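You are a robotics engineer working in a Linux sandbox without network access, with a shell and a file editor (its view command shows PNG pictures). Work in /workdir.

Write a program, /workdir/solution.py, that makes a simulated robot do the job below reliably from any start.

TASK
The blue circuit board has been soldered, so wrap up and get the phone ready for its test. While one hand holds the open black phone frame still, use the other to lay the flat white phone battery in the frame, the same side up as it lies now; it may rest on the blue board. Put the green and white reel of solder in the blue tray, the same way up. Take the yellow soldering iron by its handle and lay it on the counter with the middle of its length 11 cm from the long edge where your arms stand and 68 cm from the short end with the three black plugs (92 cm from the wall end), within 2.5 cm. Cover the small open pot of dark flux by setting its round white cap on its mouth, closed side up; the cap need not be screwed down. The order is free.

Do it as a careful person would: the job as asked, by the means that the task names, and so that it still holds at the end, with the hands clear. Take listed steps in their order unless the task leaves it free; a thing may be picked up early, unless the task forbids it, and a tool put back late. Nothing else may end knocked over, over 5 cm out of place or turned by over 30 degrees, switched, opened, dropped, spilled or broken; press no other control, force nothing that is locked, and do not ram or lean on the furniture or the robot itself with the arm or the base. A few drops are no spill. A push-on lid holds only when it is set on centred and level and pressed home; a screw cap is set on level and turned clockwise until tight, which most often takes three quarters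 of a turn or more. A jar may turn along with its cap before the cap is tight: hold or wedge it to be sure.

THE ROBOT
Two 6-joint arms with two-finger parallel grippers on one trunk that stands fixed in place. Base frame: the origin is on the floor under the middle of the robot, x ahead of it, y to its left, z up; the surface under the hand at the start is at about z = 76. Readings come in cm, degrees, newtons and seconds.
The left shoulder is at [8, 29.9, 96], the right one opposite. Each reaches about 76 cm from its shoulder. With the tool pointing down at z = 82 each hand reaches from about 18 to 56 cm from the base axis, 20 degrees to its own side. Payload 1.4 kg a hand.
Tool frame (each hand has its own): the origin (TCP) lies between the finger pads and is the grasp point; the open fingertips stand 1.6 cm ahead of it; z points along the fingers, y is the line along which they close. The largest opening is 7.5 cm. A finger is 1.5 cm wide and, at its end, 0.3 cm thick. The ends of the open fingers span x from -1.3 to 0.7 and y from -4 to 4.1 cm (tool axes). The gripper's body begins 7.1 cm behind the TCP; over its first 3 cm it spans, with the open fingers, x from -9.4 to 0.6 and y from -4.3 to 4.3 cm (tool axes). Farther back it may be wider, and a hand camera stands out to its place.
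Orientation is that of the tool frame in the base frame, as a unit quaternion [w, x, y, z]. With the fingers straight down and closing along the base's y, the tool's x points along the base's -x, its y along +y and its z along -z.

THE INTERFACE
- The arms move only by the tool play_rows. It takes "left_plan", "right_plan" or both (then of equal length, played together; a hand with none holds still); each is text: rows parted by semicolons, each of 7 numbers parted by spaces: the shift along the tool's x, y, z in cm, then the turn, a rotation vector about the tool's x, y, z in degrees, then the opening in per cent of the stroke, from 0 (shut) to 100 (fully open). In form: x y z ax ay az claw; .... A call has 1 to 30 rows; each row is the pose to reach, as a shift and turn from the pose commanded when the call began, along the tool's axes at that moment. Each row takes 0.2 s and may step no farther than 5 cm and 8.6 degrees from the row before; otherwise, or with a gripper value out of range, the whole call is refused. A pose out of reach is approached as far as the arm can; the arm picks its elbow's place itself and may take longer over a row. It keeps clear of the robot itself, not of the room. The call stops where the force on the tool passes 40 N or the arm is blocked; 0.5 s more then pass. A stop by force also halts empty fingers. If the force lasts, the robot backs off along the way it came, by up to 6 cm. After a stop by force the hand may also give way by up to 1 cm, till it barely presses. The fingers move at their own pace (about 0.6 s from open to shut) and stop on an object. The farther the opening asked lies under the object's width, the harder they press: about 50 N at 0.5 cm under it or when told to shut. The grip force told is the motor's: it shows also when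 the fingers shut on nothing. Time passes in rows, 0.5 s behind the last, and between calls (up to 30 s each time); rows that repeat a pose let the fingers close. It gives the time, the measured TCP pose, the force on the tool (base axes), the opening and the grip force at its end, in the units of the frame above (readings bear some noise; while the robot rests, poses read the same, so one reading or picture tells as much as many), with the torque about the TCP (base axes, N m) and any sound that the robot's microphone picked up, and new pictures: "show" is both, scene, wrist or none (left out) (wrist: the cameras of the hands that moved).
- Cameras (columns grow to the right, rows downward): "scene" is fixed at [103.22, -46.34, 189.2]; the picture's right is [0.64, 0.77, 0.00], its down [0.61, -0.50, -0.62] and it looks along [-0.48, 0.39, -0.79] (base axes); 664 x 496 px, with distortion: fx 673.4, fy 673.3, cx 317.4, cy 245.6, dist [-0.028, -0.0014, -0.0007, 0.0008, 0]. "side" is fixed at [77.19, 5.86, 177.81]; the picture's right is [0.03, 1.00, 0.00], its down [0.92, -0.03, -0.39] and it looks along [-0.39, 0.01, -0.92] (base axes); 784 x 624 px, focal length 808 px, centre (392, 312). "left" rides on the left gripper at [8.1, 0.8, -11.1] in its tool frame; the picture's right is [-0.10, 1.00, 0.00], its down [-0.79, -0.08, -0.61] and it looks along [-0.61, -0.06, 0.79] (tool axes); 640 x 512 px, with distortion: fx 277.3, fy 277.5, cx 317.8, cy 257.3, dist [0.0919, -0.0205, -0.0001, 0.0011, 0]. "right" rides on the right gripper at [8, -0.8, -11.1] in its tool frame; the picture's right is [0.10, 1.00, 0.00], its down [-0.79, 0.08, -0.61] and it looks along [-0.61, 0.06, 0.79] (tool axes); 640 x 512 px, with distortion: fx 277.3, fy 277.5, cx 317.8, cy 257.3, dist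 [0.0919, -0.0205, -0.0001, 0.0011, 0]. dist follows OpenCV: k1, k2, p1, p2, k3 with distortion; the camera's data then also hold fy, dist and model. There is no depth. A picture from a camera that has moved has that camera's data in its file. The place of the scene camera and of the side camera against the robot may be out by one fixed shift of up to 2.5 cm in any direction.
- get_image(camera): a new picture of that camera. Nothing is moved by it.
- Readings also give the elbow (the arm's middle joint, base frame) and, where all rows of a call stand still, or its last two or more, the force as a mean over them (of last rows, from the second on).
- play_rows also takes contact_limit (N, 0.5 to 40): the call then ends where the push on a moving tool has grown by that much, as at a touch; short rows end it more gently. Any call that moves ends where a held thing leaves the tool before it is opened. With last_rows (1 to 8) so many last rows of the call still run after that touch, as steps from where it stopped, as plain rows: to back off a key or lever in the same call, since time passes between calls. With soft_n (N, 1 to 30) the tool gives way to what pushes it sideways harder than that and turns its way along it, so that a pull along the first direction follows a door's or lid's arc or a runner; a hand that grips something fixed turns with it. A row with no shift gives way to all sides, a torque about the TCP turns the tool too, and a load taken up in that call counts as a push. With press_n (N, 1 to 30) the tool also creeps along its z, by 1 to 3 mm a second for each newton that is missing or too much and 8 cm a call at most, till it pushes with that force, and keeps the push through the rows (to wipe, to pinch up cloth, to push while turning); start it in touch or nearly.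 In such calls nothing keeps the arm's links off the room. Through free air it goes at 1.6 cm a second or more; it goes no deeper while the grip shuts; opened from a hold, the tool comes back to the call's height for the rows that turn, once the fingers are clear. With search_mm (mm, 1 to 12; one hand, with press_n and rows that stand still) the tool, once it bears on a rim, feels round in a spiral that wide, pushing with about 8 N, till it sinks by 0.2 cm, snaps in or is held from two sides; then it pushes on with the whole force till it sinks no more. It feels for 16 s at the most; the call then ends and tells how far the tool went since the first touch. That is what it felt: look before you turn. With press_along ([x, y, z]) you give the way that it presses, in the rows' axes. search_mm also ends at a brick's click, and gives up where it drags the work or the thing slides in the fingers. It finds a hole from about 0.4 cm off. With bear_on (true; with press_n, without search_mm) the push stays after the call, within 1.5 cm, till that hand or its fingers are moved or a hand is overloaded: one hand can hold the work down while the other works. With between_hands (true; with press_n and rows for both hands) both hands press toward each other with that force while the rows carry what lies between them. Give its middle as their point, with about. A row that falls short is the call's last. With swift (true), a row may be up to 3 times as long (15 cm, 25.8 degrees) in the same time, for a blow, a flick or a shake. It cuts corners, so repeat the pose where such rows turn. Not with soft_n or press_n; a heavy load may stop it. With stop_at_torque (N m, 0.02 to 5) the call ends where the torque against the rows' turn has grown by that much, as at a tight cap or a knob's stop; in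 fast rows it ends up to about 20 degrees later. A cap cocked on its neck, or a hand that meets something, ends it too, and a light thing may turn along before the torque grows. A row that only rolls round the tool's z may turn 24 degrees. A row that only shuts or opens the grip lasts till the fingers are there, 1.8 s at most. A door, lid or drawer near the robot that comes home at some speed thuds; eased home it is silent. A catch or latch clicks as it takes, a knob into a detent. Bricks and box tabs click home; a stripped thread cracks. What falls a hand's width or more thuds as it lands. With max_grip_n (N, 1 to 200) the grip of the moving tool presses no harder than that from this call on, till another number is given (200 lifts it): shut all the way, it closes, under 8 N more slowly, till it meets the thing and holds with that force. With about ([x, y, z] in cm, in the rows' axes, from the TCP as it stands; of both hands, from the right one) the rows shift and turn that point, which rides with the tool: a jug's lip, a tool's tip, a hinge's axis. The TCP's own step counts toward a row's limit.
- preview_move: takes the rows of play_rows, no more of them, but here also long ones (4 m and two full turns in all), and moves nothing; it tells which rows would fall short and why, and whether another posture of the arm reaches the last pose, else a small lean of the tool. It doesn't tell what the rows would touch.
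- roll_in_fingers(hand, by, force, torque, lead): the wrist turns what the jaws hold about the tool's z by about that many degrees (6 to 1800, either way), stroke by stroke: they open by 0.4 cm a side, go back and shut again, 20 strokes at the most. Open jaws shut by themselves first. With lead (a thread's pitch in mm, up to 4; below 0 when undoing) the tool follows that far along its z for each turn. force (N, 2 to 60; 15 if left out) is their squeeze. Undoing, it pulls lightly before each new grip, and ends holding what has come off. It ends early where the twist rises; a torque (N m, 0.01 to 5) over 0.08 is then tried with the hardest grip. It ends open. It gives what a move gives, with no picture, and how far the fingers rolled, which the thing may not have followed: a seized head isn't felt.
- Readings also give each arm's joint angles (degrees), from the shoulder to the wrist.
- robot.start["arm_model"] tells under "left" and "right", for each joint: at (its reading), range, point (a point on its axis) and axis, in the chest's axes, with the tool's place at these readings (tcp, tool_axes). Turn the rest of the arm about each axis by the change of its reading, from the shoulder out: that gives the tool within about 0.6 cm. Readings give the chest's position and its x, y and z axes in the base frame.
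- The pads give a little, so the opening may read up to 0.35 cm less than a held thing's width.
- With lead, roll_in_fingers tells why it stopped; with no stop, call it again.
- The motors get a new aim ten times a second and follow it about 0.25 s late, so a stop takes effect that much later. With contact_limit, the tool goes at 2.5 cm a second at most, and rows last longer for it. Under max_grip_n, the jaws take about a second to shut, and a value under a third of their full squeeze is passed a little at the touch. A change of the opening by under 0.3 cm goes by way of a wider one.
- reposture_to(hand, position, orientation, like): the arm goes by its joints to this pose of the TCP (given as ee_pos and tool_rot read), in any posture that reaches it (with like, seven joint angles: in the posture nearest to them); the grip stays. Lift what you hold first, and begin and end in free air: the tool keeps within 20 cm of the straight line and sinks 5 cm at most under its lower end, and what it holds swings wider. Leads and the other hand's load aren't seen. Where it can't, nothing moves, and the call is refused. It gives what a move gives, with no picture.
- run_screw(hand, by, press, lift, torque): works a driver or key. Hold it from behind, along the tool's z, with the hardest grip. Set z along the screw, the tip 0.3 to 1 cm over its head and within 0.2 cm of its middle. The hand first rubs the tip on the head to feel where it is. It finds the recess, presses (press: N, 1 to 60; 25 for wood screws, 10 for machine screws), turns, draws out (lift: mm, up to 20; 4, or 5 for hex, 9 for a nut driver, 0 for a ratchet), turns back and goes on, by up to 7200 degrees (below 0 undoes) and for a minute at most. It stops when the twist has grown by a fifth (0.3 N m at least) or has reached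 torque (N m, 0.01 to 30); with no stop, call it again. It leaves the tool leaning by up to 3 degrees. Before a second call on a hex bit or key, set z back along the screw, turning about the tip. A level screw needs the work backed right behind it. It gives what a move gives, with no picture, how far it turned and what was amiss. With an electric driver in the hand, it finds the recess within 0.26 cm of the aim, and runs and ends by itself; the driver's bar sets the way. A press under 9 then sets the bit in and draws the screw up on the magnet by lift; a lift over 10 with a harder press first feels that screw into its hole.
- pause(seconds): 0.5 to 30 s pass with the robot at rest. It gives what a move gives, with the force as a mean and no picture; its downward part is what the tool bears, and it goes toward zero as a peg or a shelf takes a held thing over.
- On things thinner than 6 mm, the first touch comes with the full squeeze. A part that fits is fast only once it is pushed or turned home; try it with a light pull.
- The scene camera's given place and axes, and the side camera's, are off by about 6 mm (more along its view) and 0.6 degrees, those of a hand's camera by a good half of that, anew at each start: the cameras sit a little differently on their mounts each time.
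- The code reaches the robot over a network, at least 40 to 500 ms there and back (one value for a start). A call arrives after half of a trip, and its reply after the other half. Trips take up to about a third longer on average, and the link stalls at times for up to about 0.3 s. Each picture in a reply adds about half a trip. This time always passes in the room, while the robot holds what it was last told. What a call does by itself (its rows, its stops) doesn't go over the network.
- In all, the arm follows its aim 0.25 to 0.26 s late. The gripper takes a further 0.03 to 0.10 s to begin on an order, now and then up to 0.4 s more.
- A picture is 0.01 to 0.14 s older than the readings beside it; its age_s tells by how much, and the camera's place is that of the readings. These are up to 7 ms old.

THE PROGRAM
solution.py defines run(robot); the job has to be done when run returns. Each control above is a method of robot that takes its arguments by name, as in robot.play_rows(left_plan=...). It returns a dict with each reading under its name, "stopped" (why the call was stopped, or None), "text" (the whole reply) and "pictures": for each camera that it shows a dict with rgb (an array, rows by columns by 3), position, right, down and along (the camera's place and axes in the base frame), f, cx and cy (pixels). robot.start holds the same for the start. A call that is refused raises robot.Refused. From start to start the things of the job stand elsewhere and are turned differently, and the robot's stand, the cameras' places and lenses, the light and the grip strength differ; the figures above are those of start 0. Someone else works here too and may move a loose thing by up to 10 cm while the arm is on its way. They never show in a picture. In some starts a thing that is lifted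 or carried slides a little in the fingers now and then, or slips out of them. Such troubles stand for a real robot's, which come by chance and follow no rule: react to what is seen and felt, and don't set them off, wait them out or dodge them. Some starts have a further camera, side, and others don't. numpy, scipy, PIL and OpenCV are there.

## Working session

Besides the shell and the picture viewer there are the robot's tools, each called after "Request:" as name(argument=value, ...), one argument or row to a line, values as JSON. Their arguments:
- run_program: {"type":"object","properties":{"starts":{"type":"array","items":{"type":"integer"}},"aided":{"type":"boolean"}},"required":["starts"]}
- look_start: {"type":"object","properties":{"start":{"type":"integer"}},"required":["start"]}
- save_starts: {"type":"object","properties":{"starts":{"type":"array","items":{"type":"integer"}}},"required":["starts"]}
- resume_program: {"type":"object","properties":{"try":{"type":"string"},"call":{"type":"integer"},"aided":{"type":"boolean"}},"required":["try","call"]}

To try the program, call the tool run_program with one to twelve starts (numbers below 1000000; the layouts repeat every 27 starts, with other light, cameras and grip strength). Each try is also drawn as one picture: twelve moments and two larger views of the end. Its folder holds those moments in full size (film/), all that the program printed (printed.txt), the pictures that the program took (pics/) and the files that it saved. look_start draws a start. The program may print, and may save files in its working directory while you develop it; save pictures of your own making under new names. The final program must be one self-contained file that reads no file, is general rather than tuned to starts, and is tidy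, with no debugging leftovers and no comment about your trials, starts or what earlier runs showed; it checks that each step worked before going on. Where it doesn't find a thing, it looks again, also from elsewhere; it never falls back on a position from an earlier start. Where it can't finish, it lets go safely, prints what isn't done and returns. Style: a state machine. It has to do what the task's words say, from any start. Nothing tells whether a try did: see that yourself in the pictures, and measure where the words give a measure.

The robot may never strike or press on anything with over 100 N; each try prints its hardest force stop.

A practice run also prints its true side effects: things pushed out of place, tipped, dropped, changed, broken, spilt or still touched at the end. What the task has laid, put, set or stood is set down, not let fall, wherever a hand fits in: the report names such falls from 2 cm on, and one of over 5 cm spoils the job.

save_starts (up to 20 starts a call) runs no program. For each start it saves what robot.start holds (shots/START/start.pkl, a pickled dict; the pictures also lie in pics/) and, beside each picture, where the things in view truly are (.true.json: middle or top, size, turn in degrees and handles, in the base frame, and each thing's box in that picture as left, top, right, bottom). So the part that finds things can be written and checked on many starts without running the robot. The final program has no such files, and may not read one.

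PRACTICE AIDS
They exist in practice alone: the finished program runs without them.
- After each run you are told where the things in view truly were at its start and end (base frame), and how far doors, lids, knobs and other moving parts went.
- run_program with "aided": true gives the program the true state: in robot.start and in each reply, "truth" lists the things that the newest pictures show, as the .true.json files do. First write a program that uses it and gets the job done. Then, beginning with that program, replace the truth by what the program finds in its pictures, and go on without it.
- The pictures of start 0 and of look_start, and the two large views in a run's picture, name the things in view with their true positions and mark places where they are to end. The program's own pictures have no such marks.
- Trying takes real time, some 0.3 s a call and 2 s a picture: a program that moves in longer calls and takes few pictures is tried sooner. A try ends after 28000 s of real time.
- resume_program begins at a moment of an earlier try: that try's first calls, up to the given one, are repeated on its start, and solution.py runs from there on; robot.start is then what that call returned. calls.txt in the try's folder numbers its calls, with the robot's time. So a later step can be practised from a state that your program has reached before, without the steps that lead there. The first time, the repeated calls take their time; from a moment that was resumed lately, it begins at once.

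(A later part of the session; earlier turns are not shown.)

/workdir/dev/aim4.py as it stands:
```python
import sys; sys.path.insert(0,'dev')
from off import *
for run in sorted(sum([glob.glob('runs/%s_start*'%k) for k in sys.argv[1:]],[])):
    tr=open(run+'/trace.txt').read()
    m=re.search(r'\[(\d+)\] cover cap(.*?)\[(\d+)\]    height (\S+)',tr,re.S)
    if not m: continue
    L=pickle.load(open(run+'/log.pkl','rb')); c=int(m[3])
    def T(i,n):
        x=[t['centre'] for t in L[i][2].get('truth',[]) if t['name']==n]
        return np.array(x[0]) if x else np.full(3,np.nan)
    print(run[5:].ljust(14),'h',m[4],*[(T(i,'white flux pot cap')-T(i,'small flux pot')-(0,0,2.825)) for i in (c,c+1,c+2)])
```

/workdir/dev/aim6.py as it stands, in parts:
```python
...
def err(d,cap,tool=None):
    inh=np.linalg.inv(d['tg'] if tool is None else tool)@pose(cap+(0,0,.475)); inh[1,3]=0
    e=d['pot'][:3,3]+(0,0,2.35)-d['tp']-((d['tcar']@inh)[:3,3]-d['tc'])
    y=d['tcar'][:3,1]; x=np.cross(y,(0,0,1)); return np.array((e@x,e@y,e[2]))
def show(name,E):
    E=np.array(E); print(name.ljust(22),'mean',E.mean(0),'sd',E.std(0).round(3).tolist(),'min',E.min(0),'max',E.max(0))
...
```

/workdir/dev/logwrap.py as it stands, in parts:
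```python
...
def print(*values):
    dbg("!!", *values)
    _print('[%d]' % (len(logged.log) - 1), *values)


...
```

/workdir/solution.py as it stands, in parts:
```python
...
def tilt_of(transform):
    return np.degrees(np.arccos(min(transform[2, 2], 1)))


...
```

Request:
run_program(
  starts=[38,1028,37,1017,1024,1031,1032,1034,1035,120,41,1030],
  aided=true,
)

```text
start 38: the program ran to its end; ended at 105 s after 71 calls; force stops 0; side effects: none; picture: runs/049_start38/film.png
truly, at the start (base frame, cm): phone frame middle [54.5, 13.5, 76.3], turned -92.0 degrees; white phone battery middle [52.1, 28.0, 76.3], turned -166.0 degrees; solder reel middle [59.9, -42.1, 77.5], turned 33.0 degrees; blue parts tray top [50.5, -17.0, 76.3], turned -90.0 degrees; yellow soldering iron middle [63.3, 5.1, 77.1], turned 121.0 degrees; repair counter top [59.0, 18.0, 76.0], turned -90.0 degrees; white flux pot cap middle [49.8, 39.0, 76.5], turned -90.0 degrees; small flux pot middle [61.6, 28.2, 78.3], turned 33.0 degrees; blue parts tray middle [50.5, -17.0, 76.8], turned -90.0 degrees; blue circuit board middle [55.1, 14.9, 76.4], turned -94.0 degrees; yellow cord middle [51.9, 34.0, 76.7]; tiny port board middle [59.3, 16.3, 76.1], turned -90.0 degrees; metal shield plate middle [60.2, -12.5, 76.5], turned -128.0 degrees; glass screen guard middle [61.7, -12.0, 76.1], turned -151.0 degrees; black speaker module middle [63.5, 21.8, 76.2], turned -77.0 degrees; black back cover middle [62.4, -12.1, 76.3], turned -128.0 degrees
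truly, at the end (base frame, cm): phone frame middle [54.5, 13.5, 76.3], turned -92.0 degrees; white phone battery middle [52.1, 28.0, 76.3], turned -166.0 degrees; solder reel middle [59.9, -42.1, 77.5], turned 33.0 degrees; blue parts tray top [50.5, -17.0, 76.3], turned -90.0 degrees; yellow soldering iron middle [63.3, 5.1, 77.1], turned 121.0 degrees; repair counter top [59.0, 18.0, 76.0], turned -90.0 degrees; white flux pot cap middle [61.7, 28.1, 80.7], turned -91.0 degrees; small flux pot middle [61.7, 28.1, 78.3], turned 33.0 degrees; blue circuit board middle [55.1, 14.9, 76.4], turned -94.0 degrees; tiny port board middle [59.3, 16.3, 76.1], turned -90.0 degrees; black speaker module middle [63.5, 21.8, 76.2], turned -77.0 degrees; yellow cord middle [51.9, 34.0, 76.7]; green charging board middle [65.2, 23.7, 76.1], turned -58.0 degrees; burnt brown sponge middle [67.0, 19.1, 77.0]; green precision screwdriver middle [58.0, 38.2, 76.6], turned -25.0 degrees; brass wool middle [71.2, 19.1, 78.5], turned -88.0 degrees
truly, parts that move: warmer key slides from 0 (shut) to 2 (open) mm: -0 at the start, -0 to -0 on the way, -0 at the end

start 1028: the program ran to its end; ended at 119 s after 70 calls; force stops 0; side effects: none; picture: runs/049_start1028/film.png
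truly, at the start (base frame, cm): phone frame middle [49.5, 13.5, 76.3], turned -92.0 degrees; white phone battery middle [47.5, 26.1, 76.3], turned 16.0 degrees; solder reel middle [46.7, -42.7, 77.5], turned -72.0 degrees; blue parts tray top [45.5, -17.0, 76.3], turned -90.0 degrees; yellow soldering iron middle [58.3, 5.1, 77.1], turned 121.0 degrees; repair counter top [54.0, 18.0, 76.0], turned -90.0 degrees; white flux pot cap middle [44.8, 39.0, 76.5], turned -90.0 degrees; small flux pot middle [57.2, 28.1, 78.3], turned 16.0 degrees; blue parts tray middle [45.5, -17.0, 76.8], turned -90.0 degrees; blue circuit board middle [50.1, 14.9, 76.4], turned -94.0 degrees; yellow cord middle [46.9, 34.0, 76.7]; tiny port board middle [54.3, 16.3, 76.1], turned -90.0 degrees; metal shield plate middle [55.2, -12.5, 76.5], turned -128.0 degrees; black speaker module middle [58.5, 21.8, 76.2], turned -77.0 degrees; glass screen guard middle [56.7, -12.0, 76.1], turned -151.0 degrees; green precision screwdriver middle [53.0, 38.2, 76.6], turned -25.0 degrees
truly, at the end (base frame, cm): phone frame middle [49.5, 13.5, 76.3], turned -92.0 degrees; white phone battery middle [47.5, 26.1, 76.3], turned 16.0 degrees; solder reel middle [46.7, -42.7, 77.5], turned -72.0 degrees; blue parts tray top [45.5, -17.0, 76.3], turned -90.0 degrees; yellow soldering iron middle [58.3, 5.1, 77.1], turned 121.0 degrees; repair counter top [54.0, 18.0, 76.0], turned -90.0 degrees; white flux pot cap middle [57.4, 27.6, 80.7], turned -108.0 degrees; small flux pot middle [57.4, 27.6, 78.3], turned 17.0 degrees; black speaker module middle [58.5, 21.8, 76.2], turned -77.0 degrees; burnt flux crumb middle [53.2, 28.2, 76.1], turned -90.0 degrees; tiny port board middle [54.3, 16.3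, 76.1], turned -90.0 degrees; green charging board middle [60.2, 23.7, 76.1], turned -58.0 degrees; blue circuit board middle [50.1, 14.9, 76.4], turned -94.0 degrees; burnt brown sponge middle [62.0, 19.1, 77.0]; brass wool middle [66.2, 19.1, 78.5], turned -88.0 degrees; yellow cord middle [46.9, 34.0, 76.7]
truly, parts that move: warmer key slides from 0 (shut) to 2 (open) mm: -0 at the start, -0 to -0 on the way, -0 at the end

start 37: the program ran to its end; ended at 106 s after 72 calls; force stops 0; side effects: none; picture: runs/049_start37/film.png
truly, at the start (base frame, cm): phone frame middle [54.5, 13.5, 76.3], turned -92.0 degrees; white phone battery middle [50.2, 27.2, 76.5], turned 53.0 degrees; solder reel middle [58.3, -43.2, 77.5], turned -157.0 degrees; blue parts tray top [50.5, -17.0, 76.3], turned -90.0 degrees; yellow soldering iron middle [63.3, 5.1, 77.1], turned 121.0 degrees; repair counter top [59.0, 18.0, 76.0], turned -90.0 degrees; white flux pot cap middle [49.8, 39.0, 76.5], turned -90.0 degrees; small flux pot middle [63.6, 28.8, 78.3], turned 115.0 degrees; blue parts tray middle [50.5, -17.0, 76.8], turned -90.0 degrees; blue circuit board middle [55.1, 14.9, 76.4], turned -94.0 degrees; yellow cord middle [51.9, 34.0, 76.7]; tiny port board middle [59.3, 16.3, 76.1], turned -90.0 degrees; metal shield plate middle [60.2, -12.5, 76.5], turned -128.0 degrees; black speaker module middle [63.5, 21.8, 76.2], turned -77.0 degrees; green precision screwdriver middle [58.0, 38.2, 76.6], turned -25.0 degrees; glass screen guard middle [61.7, -12.0, 76.1], turned -151.0 degrees
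truly, at the end (base frame, cm): phone frame middle [54.5, 13.5, 76.3], turned -92.0 degrees; white phone battery middle [50.2, 27.2, 76.5], turned 53.0 degrees; solder reel middle [58.3, -43.2, 77.5], turned -157.0 degrees; blue parts tray top [50.5, -17.0, 76.3], turned -90.0 degrees; yellow soldering iron middle [63.3, 5.1, 77.1], turned 121.0 degrees; repair counter top [59.0, 18.0, 76.0], turned -90.0 degrees; white flux pot cap middle [63.6, 28.6, 80.7], turned -66.0 degrees; small flux pot middle [63.6, 28.6, 78.3], turned 116.0 degrees; burnt flux crumb middle [58.2, 28.2, 76.1], turned -90.0 degrees; blue circuit board middle [55.1, 14.9, 76.4], turned -94.0 degrees; black speaker module middle [63.5, 21.8, 76.2], turned -77.0 degrees; tiny port board middle [59.3, 16.3, 76.1], turned -90.0 degrees; green charging board middle [65.2, 23.7, 76.1], turned -58.0 degrees; yellow cord middle [51.9, 34.0, 76.7]; burnt brown sponge middle [67.0, 19.1, 77.0]; brass wool middle [71.2, 19.1, 78.5], turned -88.0 degrees
truly, parts that move: warmer key slides from 0 (shut) to 2 (open) mm: -0 at the start, -0 to -0 on the way, -0 at the end

start 1017: the program ran to its end; ended at 107 s after 71 calls; force stops 0; side effects: none; picture: runs/049_start1017/film.png
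truly, at the start (base frame, cm): phone frame middle [54.5, 13.5, 76.3], turned -92.0 degrees; white phone battery middle [49.1, 26.6, 76.3], turned 85.0 degrees; solder reel middle [51.2, -43.0, 77.5], turned -22.0 degrees; blue parts tray top [50.5, -17.0, 76.3], turned -90.0 degrees; yellow soldering iron middle [63.3, 5.1, 77.1], turned 121.0 degrees; repair counter top [59.0, 18.0, 76.0], turned -90.0 degrees; white flux pot cap middle [49.8, 39.0, 76.5], turned -90.0 degrees; small flux pot middle [60.4, 27.6, 78.3], turned 177.0 degrees; blue circuit board middle [55.1, 14.9, 76.4], turned -94.0 degrees; blue parts tray middle [50.5, -17.0, 76.8], turned -90.0 degrees; yellow cord middle [51.9, 34.0, 76.7]; tiny port board middle [59.3, 16.3, 76.1], turned -90.0 degrees; metal shield plate middle [60.2, -12.5, 76.5], turned -128.0 degrees; black speaker module middle [63.5, 21.8, 76.2], turned -77.0 degrees; glass screen guard middle [61.7, -12.0, 76.1], turned -151.0 degrees; black back cover middle [62.4, -12.1, 76.3], turned -128.0 degrees
truly, at the end (base frame, cm): phone frame middle [54.5, 13.5, 76.3], turned -92.0 degrees; white phone battery middle [49.1, 26.6, 76.3], turned 85.0 degrees; solder reel middle [51.2, -43.0, 77.5], turned -22.0 degrees; blue parts tray top [50.5, -17.0, 76.3], turned -90.0 degrees; yellow soldering iron middle [63.3, 5.1, 77.1], turned 121.0 degrees; repair counter top [59.0, 18.0, 76.0], turned -90.0 degrees; white flux pot cap middle [60.4, 27.4, 80.7], turned -100.0 degrees; small flux pot middle [60.4, 27.4, 78.3], turned 176.0 degrees; blue circuit board middle [55.1, 14.9, 76.4], turned -94.0 degrees; burnt flux crumb middle [58.2, 28.2, 76.1], turned -90.0 degrees; tiny port board middle [59.3, 16.3, 76.1],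 turned -90.0 degrees; black speaker module middle [63.5, 21.8, 76.2], turned -77.0 degrees; green charging board middle [65.2, 23.7, 76.1], turned -58.0 degrees; yellow cord middle [51.9, 34.0, 76.7]; burnt brown sponge middle [67.0, 19.1, 77.0]; brass wool middle [71.2, 19.1, 78.5], turned -88.0 degrees
truly, parts that move: warmer key slides from 0 (shut) to 2 (open) mm: -0 at the start, -0 to -0 on the way, -0 at the end

start 1024: the program ran to its end; ended at 100 s after 70 calls; force stops 0; side effects: none; picture: runs/049_start1024/film.png
truly, at the start (base frame, cm): phone frame middle [44.5, 13.5, 76.3], turned -92.0 degrees; white phone battery middle [42.8, 28.0, 76.3], turned -117.0 degrees; solder reel middle [50.4, -38.0, 77.5], turned -177.0 degrees; blue parts tray top [40.5, -17.0, 76.3], turned -90.0 degrees; yellow soldering iron middle [53.3, 5.1, 77.1], turned 121.0 degrees; repair counter top [49.0, 18.0, 76.0], turned -90.0 degrees; white flux pot cap middle [39.8, 39.0, 76.5], turned -90.0 degrees; small flux pot middle [54.7, 30.0, 78.3], turned -4.0 degrees; blue circuit board middle [45.1, 14.9, 76.4], turned -94.0 degrees; blue parts tray middle [40.5, -17.0, 76.8], turned -90.0 degrees; tiny port board middle [49.3, 16.3, 76.1], turned -90.0 degrees; yellow cord middle [41.9, 34.0, 76.7]; metal shield plate middle [50.2, -12.5, 76.5], turned -128.0 degrees; black speaker module middle [53.5, 21.8, 76.2], turned -77.0 degrees; glass screen guard middle [51.7, -12.0, 76.1], turned -151.0 degrees; black back cover middle [52.4, -12.1, 76.3], turned -128.0 degrees
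truly, at the end (base frame, cm): phone frame middle [44.5, 13.5, 76.3], turned -92.0 degrees; white phone battery middle [42.8, 28.0, 76.3], turned -117.0 degrees; solder reel middle [50.4, -38.0, 77.5], turned -177.0 degrees; blue parts tray top [40.5, -17.0, 76.3], turned -90.0 degrees; yellow soldering iron middle [53.3, 5.1, 77.1], turned 121.0 degrees; repair counter top [49.0, 18.0, 76.0], turned -90.0 degrees; white flux pot cap middle [54.5, 29.6, 80.7], turned -88.0 degrees; small flux pot middle [54.5, 29.6, 78.3], turned -4.0 degrees; black speaker module middle [53.5, 21.8, 76.2], turned -77.0 degrees; green charging board middle [55.2, 23.7, 76.1], turned -58.0 degrees; burnt flux crumb middle [48.2, 28.2, 76.1], turned -90.0 degrees; burnt brown sponge middle [57.0, 19.1, 77.0]; brass wool middle [61.2, 19.1, 78.5], turned -88.0 degrees; black antenna cover middle [60.5, 26.1, 76.2], turned -117.0 degrees; tiny port board middle [49.3, 16.3, 76.1], turned -90.0 degrees; grey iron stand middle [62.6, 19.3, 79.9], turned -88.0 degrees
truly, parts that move: warmer key slides from 0 (shut) to 2 (open) mm: -0 at the start, -0 to -0 on the way, -0 at the end

start 1031: the program ran to its end; ended at 96 s after 70 calls; force stops 0; side effects: none; picture: runs/049_start1031/film.png
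truly, at the start (base frame, cm): phone frame middle [49.5, 18.5, 76.3], turned -92.0 degrees; white phone battery middle [45.3, 33.1, 76.3], turned 168.0 degrees; solder reel middle [51.7, -26.3, 77.5], turned -91.0 degrees; blue parts tray top [45.5, -12.0, 76.3], turned -90.0 degrees; yellow soldering iron middle [58.3, 10.1, 77.1], turned 121.0 degrees; repair counter top [54.0, 23.0, 76.0], turned -90.0 degrees; white flux pot cap middle [44.8, 44.0, 76.5], turned -90.0 degrees; small flux pot middle [50.6, 35.4, 78.3], turned -8.0 degrees; blue parts tray middle [45.5, -12.0, 76.8], turned -90.0 degrees; warmer key middle [63.7, -30.2, 81.6], slid to -0.0 (shut 0.0, open 0.2); steel pry rod middle [60.8, -20.5, 76.3], turned -108.0 degrees; screen warmer middle [66.2, -39.5, 79.3], turned -90.0 degrees; metal shield plate middle [55.2, -7.5, 76.5], turned -128.0 degrees; blue bench cloth middle [50.8, -56.2, 76.1], its own corners [[42.4, -48.4, 76.1], [43.1, -64.1, 76.2], [58.8, -63.8, 76.1], [58.1, -48.1, 76.2]], 100% lying open; white wall charger middle [62.0, -12.7, 77.1], turned -105.0 degrees; glass screen guard middle [56.7, -7.0, 76.1], turned -151.0 degrees
truly, at the end (base frame, cm): phone frame middle [49.5, 18.5, 76.3], turned -92.0 degrees; white phone battery middle [45.3, 33.1, 76.3], turned 168.0 degrees; solder reel middle [51.7, -26.3, 77.5], turned -91.0 degrees; blue parts tray top [45.5, -12.0, 76.3], turned -90.0 degrees; yellow soldering iron middle [58.3, 10.1, 77.1], turned 121.0 degrees; repair counter top [54.0, 23.0, 76.0], turned -90.0 degrees; white flux pot cap middle [50.6, 35.4, 80.7], turned -93.0 degrees; small flux pot middle [50.6, 35.4, 78.3], turned -8.0 degrees; black speaker module middle [58.5, 26.8, 76.2], turned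 -77.0 degrees; tiny port board middle [54.3, 21.4, 76.1], turned -90.0 degrees; green charging board middle [60.2, 28.7, 76.1], turned -58.0 degrees; blue circuit board middle [50.1, 19.9, 76.4], turned -94.0 degrees; yellow cord middle [46.9, 39.0, 76.7]; burnt brown sponge middle [62.0, 24.1, 77.0]; green precision screwdriver middle [53.0, 43.2, 76.6], turned -25.0 degrees; black antenna cover middle [65.5, 31.1, 76.2], turned -117.0 degrees
truly, parts that move: warmer key slides from 0 (shut) to 2 (open) mm: -0 at the start, -0 to -0 on the way, -0 at the end

start 1032: the program ran to its end; ended at 107 s after 72 calls; force stops 0; side effects: none; picture: runs/049_start1032/film.png
truly, at the start (base frame, cm): phone frame middle [44.5, 13.5, 76.3], turned -92.0 degrees; white phone battery middle [43.4, 27.0, 76.3], turned -10.0 degrees; solder reel middle [46.2, -42.9, 77.5], turned 107.0 degrees; blue parts tray top [40.5, -17.0, 76.3], turned -90.0 degrees; yellow soldering iron middle [53.3, 5.1, 77.1], turned 121.0 degrees; repair counter top [49.0, 18.0, 76.0], turned -90.0 degrees; white flux pot cap middle [39.8, 39.0, 76.5], turned -90.0 degrees; small flux pot middle [54.3, 30.8, 78.3], turned -11.0 degrees; blue circuit board middle [45.1, 14.9, 76.4], turned -94.0 degrees; blue parts tray middle [40.5, -17.0, 76.8], turned -90.0 degrees; tiny port board middle [49.3, 16.3, 76.1], turned -90.0 degrees; yellow cord middle [41.9, 34.0, 76.7]; metal shield plate middle [50.2, -12.5, 76.5], turned -128.0 degrees; black speaker module middle [53.5, 21.8, 76.2], turned -77.0 degrees; glass screen guard middle [51.7, -12.0, 76.1], turned -151.0 degrees; black back cover middle [52.4, -12.1, 76.3], turned -128.0 degrees
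truly, at the end (base frame, cm): phone frame middle [44.5, 13.5, 76.3], turned -92.0 degrees; white phone battery middle [43.4, 27.0, 76.3], turned -10.0 degrees; solder reel middle [46.2, -42.9, 77.5], turned 107.0 degrees; blue parts tray top [40.5, -17.0, 76.3], turned -90.0 degrees; yellow soldering iron middle [53.3, 5.1, 77.1], turned 121.0 degrees; repair counter top [49.0, 18.0, 76.0], turned -90.0 degrees; white flux pot cap middle [54.5, 30.2, 80.7], turned -89.0 degrees; small flux pot middle [54.5, 30.2, 78.3], turned -10.0 degrees; black speaker module middle [53.5, 21.8, 76.2], turned -77.0 degrees; green charging board middle [55.2, 23.7, 76.1], turned -58.0 degrees; burnt flux crumb middle [48.2, 28.2, 76.1], turned -90.0 degrees; burnt brown sponge middle [57.0, 19.1, 77.0]; brass wool middle [61.2, 19.1, 78.5], turned -88.0 degrees; black antenna cover middle [60.5, 26.1, 76.2], turned -117.0 degrees; tiny port board middle [49.3, 16.3, 76.1], turned -90.0 degrees; grey iron stand middle [62.6, 19.3, 79.9], turned -88.0 degrees
truly, parts that move: warmer key slides from 0 (shut) to 2 (open) mm: -0 at the start, -0 to -0 on the way, -0 at the end

start 1034: the program ran to its end; ended at 100 s after 71 calls; force stops 0; side effects: none; picture: runs/049_start1034/film.png
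truly, at the start (base frame, cm): phone frame middle [54.5, 18.5, 76.3], turned -92.0 degrees; white phone battery middle [49.9, 31.1, 76.5], turned 7.0 degrees; solder reel middle [56.8, -39.0, 77.5], turned 167.0 degrees; blue parts tray top [50.5, -12.0, 76.3], turned -90.0 degrees; yellow soldering iron middle [63.3, 10.1, 77.1], turned 121.0 degrees; repair counter top [59.0, 23.0, 76.0], turned -90.0 degrees; white flux pot cap middle [49.8, 44.0, 76.5], turned -90.0 degrees; small flux pot middle [61.0, 35.2, 78.3], turned 84.0 degrees; blue parts tray middle [50.5, -12.0, 76.8], turned -90.0 degrees; black usb plug middle [50.9, 59.2, 76.3], turned 116.0 degrees; yellow cord middle [51.9, 39.0, 76.7]; metal shield plate middle [60.2, -7.5, 76.5], turned -128.0 degrees; cream cord middle [56.6, 52.5, 77.4]; glass screen guard middle [61.7, -7.0, 76.1], turned -151.0 degrees; green precision screwdriver middle [58.0, 43.2, 76.6], turned -25.0 degrees; black back cover middle [62.4, -7.1, 76.3], turned -128.0 degrees
truly, at the end (base frame, cm): phone frame middle [54.5, 18.5, 76.3], turned -92.0 degrees; white phone battery middle [49.9, 31.1, 76.5], turned 7.0 degrees; solder reel middle [56.8, -39.0, 77.5], turned 167.0 degrees; blue parts tray top [50.5, -12.0, 76.3], turned -90.0 degrees; yellow soldering iron middle [63.3, 10.1, 77.1], turned 121.0 degrees; repair counter top [59.0, 23.0, 76.0], turned -90.0 degrees; white flux pot cap middle [61.0, 35.0, 80.7], turned -94.0 degrees; small flux pot middle [61.0, 35.0, 78.3], turned 83.0 degrees; black speaker module middle [63.5, 26.8, 76.2], turned -77.0 degrees; tiny port board middle [59.3, 21.3, 76.1], turned -90.0 degrees; blue circuit board middle [55.1, 19.9, 76.4], turned -94.0 degrees; green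 charging board middle [65.2, 28.7, 76.1], turned -58.0 degrees; yellow cord middle [51.9, 39.0, 76.7]; burnt brown sponge middle [67.0, 24.1, 77.0]; brass wool middle [71.2, 24.1, 78.5], turned -88.0 degrees; green precision screwdriver middle [58.0, 43.2, 76.6], turned -25.0 degrees
truly, parts that move: warmer key slides from 0 (shut) to 2 (open) mm: -0 at the start, -0 to -0 on the way, -0 at the end

start 1035: the program ran to its end; ended at 266 s after 144 calls; force stops 0; side effects: none; picture: runs/049_start1035/film.png
truly, at the start (base frame, cm): phone frame middle [49.5, 13.5, 76.3], turned -92.0 degrees; white phone battery middle [44.6, 26.5, 76.5], turned 61.0 degrees; solder reel middle [50.4, -34.0, 77.5], turned 7.0 degrees; blue parts tray top [45.5, -17.0, 76.3], turned -90.0 degrees; yellow soldering iron middle [58.3, 5.1, 77.1], turned 121.0 degrees; repair counter top [54.0, 18.0, 76.0], turned -90.0 degrees; white flux pot cap middle [44.8, 39.0, 76.5], turned -90.0 degrees; small flux pot middle [58.4, 31.6, 78.3], turned -102.0 degrees; blue parts tray middle [45.5, -17.0, 76.8], turned -90.0 degrees; blue circuit board middle [50.1, 14.9, 76.4], turned -94.0 degrees; yellow cord middle [46.9, 33.9, 76.7]; tiny port board middle [54.3, 16.3, 76.1], turned -90.0 degrees; metal shield plate middle [55.2, -12.5, 76.5], turned -128.0 degrees; black speaker module middle [58.5, 21.8, 76.2], turned -77.0 degrees; glass screen guard middle [56.7, -12.0, 76.1], turned -151.0 degrees; green precision screwdriver middle [53.0, 38.2, 76.6], turned -25.0 degrees
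truly, at the end (base frame, cm): phone frame middle [49.5, 13.5, 76.3], turned -92.0 degrees; white phone battery middle [44.6, 26.5, 76.5], turned 61.0 degrees; solder reel middle [50.4, -34.0, 77.5], turned 7.0 degrees; blue parts tray top [45.5, -17.0, 76.3], turned -90.0 degrees; yellow soldering iron middle [58.3, 5.1, 77.1], turned 121.0 degrees; repair counter top [54.0, 18.0, 76.0], turned -90.0 degrees; white flux pot cap middle [61.9, 37.4, 76.9], turned 143.0 degrees; small flux pot middle [58.4, 31.6, 78.3], turned -102.0 degrees; blue circuit board middle [50.1, 14.9, 76.4], turned -94.0 degrees; tiny port board middle [54.3, 16.3, 76.1], turned -90.0 degrees; blue bench cloth middle [50.8, -61.2, 76.1], its own corners [[42.4, -53.4, 76.1], [43.0, -69.1, 76.2], [58.8, -68.8, 76.1], [58.1, -53.1, 76.2]], 100% lying open; black speaker module middle [58.5, 21.8, 76.2], turned -77.0 degrees; burnt brown sponge middle [62.0, 19.1, 77.0]; green charging board middle [60.2, 23.7, 76.1], turned -58.0 degrees; yellow cord middle [46.9, 33.9, 76.7]; brass wool middle [66.2, 19.1, 78.5], turned -88.0 degrees
truly, parts that move: warmer key slides from 0 (shut) to 2 (open) mm: -0 at the start, -0 to -0 on the way, -0 at the end
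[43] grasp: the hand skidded as it closed on the cap
[144] Not done: cover the flux pot with its cap

start 120: the program ran to its end; ended at 102 s after 73 calls; force stops 0; side effects: none; picture: runs/049_start120/film.png
truly, at the start (base frame, cm): phone frame middle [54.5, 13.5, 76.3], turned -92.0 degrees; white phone battery middle [51.2, 28.0, 76.3], turned 29.0 degrees; solder reel middle [51.1, -34.5, 77.5], turned -146.0 degrees; blue parts tray top [50.5, -17.0, 76.3], turned -90.0 degrees; yellow soldering iron middle [63.3, 5.1, 77.1], turned 121.0 degrees; repair counter top [59.0, 18.0, 76.0], turned -90.0 degrees; white flux pot cap middle [49.8, 39.0, 76.5], turned -90.0 degrees; small flux pot middle [62.2, 29.6, 78.3], turned 43.0 degrees; yellow cord middle [51.9, 34.0, 76.7]; blue circuit board middle [55.1, 14.9, 76.4], turned -94.0 degrees; blue parts tray middle [50.5, -17.0, 76.8], turned -90.0 degrees; tiny port board middle [59.3, 16.4, 76.1], turned -90.0 degrees; green precision screwdriver middle [58.0, 38.2, 76.6], turned -25.0 degrees; black speaker module middle [63.5, 21.8, 76.2], turned -77.0 degrees; green charging board middle [65.2, 23.7, 76.1], turned -58.0 degrees; cream cord middle [56.6, 47.5, 77.4]
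truly, at the end (base frame, cm): phone frame middle [54.5, 13.5, 76.3], turned -92.0 degrees; white phone battery middle [51.2, 28.0, 76.3], turned 29.0 degrees; solder reel middle [51.1, -34.5, 77.5], turned -146.0 degrees; blue parts tray top [50.5, -17.0, 76.3], turned -90.0 degrees; yellow soldering iron middle [63.3, 5.1, 77.1], turned 121.0 degrees; repair counter top [59.0, 18.0, 76.0], turned -90.0 degrees; white flux pot cap middle [62.2, 29.5, 80.7], turned -59.0 degrees; small flux pot middle [62.2, 29.5, 78.3], turned 44.0 degrees; burnt flux crumb middle [58.2, 28.2, 76.1], turned -90.0 degrees; black speaker module middle [63.5, 21.8, 76.2], turned -77.0 degrees; tiny port board middle [59.3, 16.4, 76.1], turned -90.0 degrees; blue circuit board middle [55.1, 14.9, 76.4], turned -94.0 degrees; green charging board middle [65.2, 23.7, 76.1], turned -58.0 degrees; yellow cord middle [51.9, 34.0, 76.7]; burnt brown sponge middle [67.0, 19.1, 77.0]; brass wool middle [71.2, 19.1, 78.5], turned -88.0 degrees
truly, parts that move: warmer key slides from 0 (shut) to 2 (open) mm: -0 at the start, -0 to -0 on the way, -0 at the end

start 41: the program ran to its end; ended at 117 s after 70 calls; force stops 0; side effects: none; picture: runs/049_start41/film.png
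truly, at the start (base frame, cm): phone frame middle [54.5, 13.5, 76.3], turned -92.0 degrees; white phone battery middle [51.5, 27.8, 76.3], turned 100.0 degrees; solder reel middle [60.0, -42.7, 77.5], turned -84.0 degrees; blue parts tray top [53.2, -24.7, 76.3], turned -175.0 degrees; yellow soldering iron middle [63.3, 5.1, 77.1], turned 121.0 degrees; repair counter top [59.0, 18.0, 76.0], turned -90.0 degrees; white flux pot cap middle [49.8, 39.0, 76.5], turned -90.0 degrees; small flux pot middle [62.2, 31.5, 78.3], turned -24.0 degrees; blue circuit board middle [55.1, 14.9, 76.4], turned -94.0 degrees; yellow cord middle [51.9, 34.0, 76.7]; tiny port board middle [59.3, 16.3, 76.1], turned -90.0 degrees; blue parts tray middle [53.2, -24.7, 76.8], turned -175.0 degrees; metal shield plate middle [60.2, -12.5, 76.5], turned -128.0 degrees; green precision screwdriver middle [58.0, 38.2, 76.6], turned -25.0 degrees; black speaker module middle [63.5, 21.8, 76.2], turned -77.0 degrees; glass screen guard middle [61.7, -12.0, 76.1], turned -151.0 degrees
truly, at the end (base frame, cm): phone frame middle [54.5, 13.5, 76.3], turned -92.0 degrees; white phone battery middle [51.5, 27.8, 76.3], turned 100.0 degrees; solder reel middle [60.0, -42.7, 77.5], turned -84.0 degrees; blue parts tray top [53.2, -24.7, 76.3], turned -175.0 degrees; yellow soldering iron middle [63.3, 5.1, 77.1], turned 121.0 degrees; repair counter top [59.0, 18.0, 76.0], turned -90.0 degrees; white flux pot cap middle [62.4, 31.2, 80.7], turned -72.0 degrees; small flux pot middle [62.4, 31.2, 78.3], turned -26.0 degrees; burnt flux crumb middle [58.2, 28.2, 76.1], turned -90.0 degrees; black speaker module middle [63.5, 21.8, 76.2], turned -77.0 degrees; green charging board middle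 [65.2, 23.7, 76.1], turned -58.0 degrees; yellow cord middle [51.9, 34.0, 76.7]; tiny port board middle [59.3, 16.3, 76.1], turned -90.0 degrees; blue circuit board middle [55.1, 14.9, 76.4], turned -94.0 degrees; burnt brown sponge middle [67.0, 19.1, 77.0]; green precision screwdriver middle [58.0, 38.2, 76.6], turned -25.0 degrees
truly, parts that move: warmer key slides from 0 (shut) to 2 (open) mm: -0 at the start, -0 to -0 on the way, -0 at the end

start 1030: the program ran to its end; ended at 105 s after 72 calls; force stops 0; side effects: none; picture: runs/049_start1030/film.png
truly, at the start (base frame, cm): phone frame middle [54.5, 18.5, 76.3], turned -92.0 degrees; white phone battery middle [50.1, 31.8, 76.3], turned -9.0 degrees; solder reel middle [52.3, -34.1, 77.5], turned -119.0 degrees; blue parts tray top [50.5, -12.0, 76.3], turned -90.0 degrees; yellow soldering iron middle [63.3, 10.1, 77.1], turned 121.0 degrees; repair counter top [59.0, 23.0, 76.0], turned -90.0 degrees; white flux pot cap middle [49.8, 44.0, 76.5], turned -90.0 degrees; small flux pot middle [60.5, 33.5, 78.3], turned -1.0 degrees; blue parts tray middle [50.5, -12.0, 76.8], turned -90.0 degrees; blue circuit board middle [55.1, 19.9, 76.4], turned -94.0 degrees; yellow cord middle [51.8, 39.0, 76.7]; tiny port board middle [59.3, 21.3, 76.1], turned -90.0 degrees; metal shield plate middle [60.2, -7.5, 76.5], turned -128.0 degrees; glass screen guard middle [61.7, -7.0, 76.1], turned -151.0 degrees; black back cover middle [62.4, -7.1, 76.3], turned -128.0 degrees; black speaker module middle [63.5, 26.8, 76.2], turned -77.0 degrees
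truly, at the end (base frame, cm): phone frame middle [54.5, 18.5, 76.3], turned -92.0 degrees; white phone battery middle [50.1, 31.8, 76.3], turned -9.0 degrees; solder reel middle [52.3, -34.1, 77.5], turned -119.0 degrees; blue parts tray top [50.5, -12.0, 76.3], turned -90.0 degrees; yellow soldering iron middle [63.3, 10.1, 77.1], turned 121.0 degrees; repair counter top [59.0, 23.0, 76.0], turned -90.0 degrees; white flux pot cap middle [60.4, 33.1, 80.7], turned -91.0 degrees; small flux pot middle [60.4, 33.1, 78.3], turned -2.0 degrees; blue circuit board middle [55.1, 19.9, 76.4], turned -94.0 degrees; burnt flux crumb middle [58.2, 33.2, 76.1], turned -90.0 degrees; tiny port board middle [59.3, 21.3, 76.1], turned -90.0 degrees; black speaker module middle [63.5, 26.8, 76.2], turned -77.0 degrees; green charging board middle [65.2, 28.7, 76.1], turned -58.0 degrees; burnt brown sponge middle [67.0, 24.1, 77.0]; yellow cord middle [51.8, 39.0, 76.7]; brass wool middle [71.2, 24.1, 78.5], turned -88.0 degrees
truly, parts that move: warmer key slides from 0 (shut) to 2 (open) mm: -0 at the start, -0 to -0 on the way, -0 at the end
```

```bash
cd /workdir && cp dev/bak/b20/solution_final.py solution.py; python3 dev/aim4.py 049; for r in runs/049_*; do echo ${r:9} $(grep -h "eased\|skid\|centre\|!!\|face_cap" $r/trace.txt | sed 's/^\[[0-9]*\]//; s/  */ /g' | cut -c1-90); done; python3 dev/aim5.py 049 048 && python3 - <<'EOF'
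import sys; sys.path.insert(0,'dev')
from aim6 import *
E=np.array([err(d,d['cap'][:3,3]) for d in D]); show('aim',E); print(np.sort(E[:,0])); print(np.sort([tilt_of(d['rawcap']) for d in D]))
EOF
```

```text
049_start1017  h -0.10 [0.   0.1  0.28] [ 0.    0.   -0.42] [ 0.    0.   -0.42]
049_start1024  h -0.03 [0.1  0.2  0.47] [ 0.1   0.3  -0.12] [ 0.1   0.3  -0.12]
049_start1028  h -0.13 [-0.1   0.    0.28] [ 0.    0.   -0.42] [ 0.    0.   -0.42]
049_start1030  h -0.11 [-0.1   0.1   0.38] [ 0.    0.   -0.42] [ 0.    0.   -0.42]
049_start1031  h -0.39 [-0.1   0.1   0.08] [ 0.    0.   -0.42] [ 0.    0.   -0.42]
049_start1032  h -0.12 [0.   0.   0.28] [ 0.    0.   -0.42] [ 0.    0.   -0.42]
049_start1034  h -0.24 [0.   0.1  0.17] [ 0.1   0.1  -0.22] [ 0.1   0.1  -0.22]
049_start1035  h -0.07 [0.2  0.2  0.58] [ 3.5   5.9  -4.22] [ 3.5   5.8  -4.22]
049_start120   h -0.10 [-0.2   0.1   0.47] [-0.2   0.1  -0.22] [-0.2   0.1  -0.22]
049_start37    h -0.10 [-0.1   0.1   0.08] [-0.2   0.1  -0.22] [-0.2   0.1  -0.22]
049_start38    h -0.14 [ 0.1  -0.1   0.17] [ 0.    0.   -0.42] [ 0.    0.   -0.42]
049_start41    h -0.13 [0.   0.1  0.28] [ 0.    0.   -0.42] [ 0.    0.   -0.42]
start1017 eased 0.06 skid [ 0.03 -0.16 0. ]
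start1024 eased 0.10 skid [-0.12 -0.06 -0.07]
start1028 eased 0.08 skid [ 0.02 -0.04 -0.05]
start1030 eased 0.08 skid [ 0.21 0.06 -0.03]
start1031 eased 0.09 skid [-0.08 0.05 0.01]
start1032 eased 0.04 skid [ 0.14 -0.11 0. ]
start1034 eased 0.07 skid [-0. -0.02 -0. ]
start1035 eased 0.11 skid [0.32 0.09 0.03] !! grasp: the hand skidded as it closed on the cap eased 0.19 skid [ 0.02 0.06 -0.09] centre [-0.17 -0.03 -0.06] centre [ 0.08 -0.04 0.01] !! Not done: cover the flux pot with its cap
start120 eased 0.12 skid [ 0.04 0.03 -0.03]
start37 eased 0.08 skid [-0.01 -0.09 -0.02] centre [-0.09 0.04 -0.42]
start38 eased 0.02 skid [-0.02 -0.01 -0.01]
start41 eased 0.09 skid [ 0. -0.01 -0.01]
18
aim                    mean [ 0.08 -0.07  0.03] sd [0.094, 0.063, 0.071] min [-0.1  -0.22 -0.1 ] max [0.21 0.03 0.15]
[-0.1  -0.07 -0.05 -0.01  0.02  0.03  0.07  0.07  0.08  0.08  0.09  0.11  0.16  0.18  0.19  0.19  0.2   0.21]
[1.02 1.64 2.61 2.67 2.76 2.96 3.1  3.18 3.2  3.66 3.69 3.75 3.84 3.93 4.21 4.33 5.57 5.82]
```

```bash
cd /workdir; ls; ls dev dev/parts dev/bak; ls runs | tail -30; wc -l dev/parts/*.py solution.py
```

```text
dev
pics
runs
shots
solution.py
start0
view
dev:
a1.py
a2.py
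a3.py
a4.py
a5.py
a6.py
aim.npy
aim.py
aim10.py
aim2.pkl
aim2.py
aim3.py
aim4.py
aim5.pkl
aim5.py
aim5_old.pkl
aim6.py
aim7.py
aim8.py
aim9.py
bak
bl.py
build.sh
c1.py
c2.py
c3.py
co.pkl
co.py
co2.py
co3.py
cp.py
cq.py
cr.npy
cr.py
cs.py
ct.py
cu.py
e1.py
e2.npy
e2.py
e3.py
ed.py
el.py
ev.py
ex.py
explib.py
fh.py
fh2.py
fh3.py
final.sh
fp.py
fr.py
h1.py
h2.py
h3.py
j1.py
k1.py
k2.py
k3.py
k4.py
kin.py
lay.py
lg.py
logwrap.py
m.png
m1.png
m1.py
m1006.png
m1028.png
mend.png
mont.py
o1.txt
o2.txt
off.py
p1.py
parts
pics.py
probe.py
probe2.py
rb.py
rb2.py
rd.py
reach.py
rg.py
s1.py
s2.py
s3.py
s4.py
sc.py
sfm.py
sil.pkl
sl.py
sm.py
sol_built.py
t1.py
t2.py
t21.py
t3.py
t31.py
t38.py
t4.py
t5.py
t6.py
t7.py
t8.py
tl.py
truecam.py
vis0.py
x_cap.py
x_cap2.py
x_hold.py
x_tmp.py

dev/bak:
b12
b13
b14
b15
b16
b17
b18
b19
b20
b21
v1

dev/parts:
10_head.py
20_arm.py
30_view.py
40_calib.py
50_find.py
60_rig.py
70_job.py
042_start1029
042_start1030
042_start1031
042_start1032
042_start1033
042_start1034
042_start1035
043_start1028
044_start1028
045_start1028
046_start1028
047_start1028
048_start1025
048_start1026
048_start1028
048_start1033
048_start37
048_start38
049_start1017
049_start1024
049_start1028
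049_start1030
049_start1031
049_start1032
049_start1034
049_start1035
049_start120
049_start37
049_start38
049_start41
    16 dev/parts/10_head.py
   160 dev/parts/20_arm.py
   119 dev/parts/30_view.py
   171 dev/parts/40_calib.py
   248 dev/parts/50_find.py
   177 dev/parts/60_rig.py
   575 dev/parts/70_job.py
  1424 solution.py
  2890 total
```

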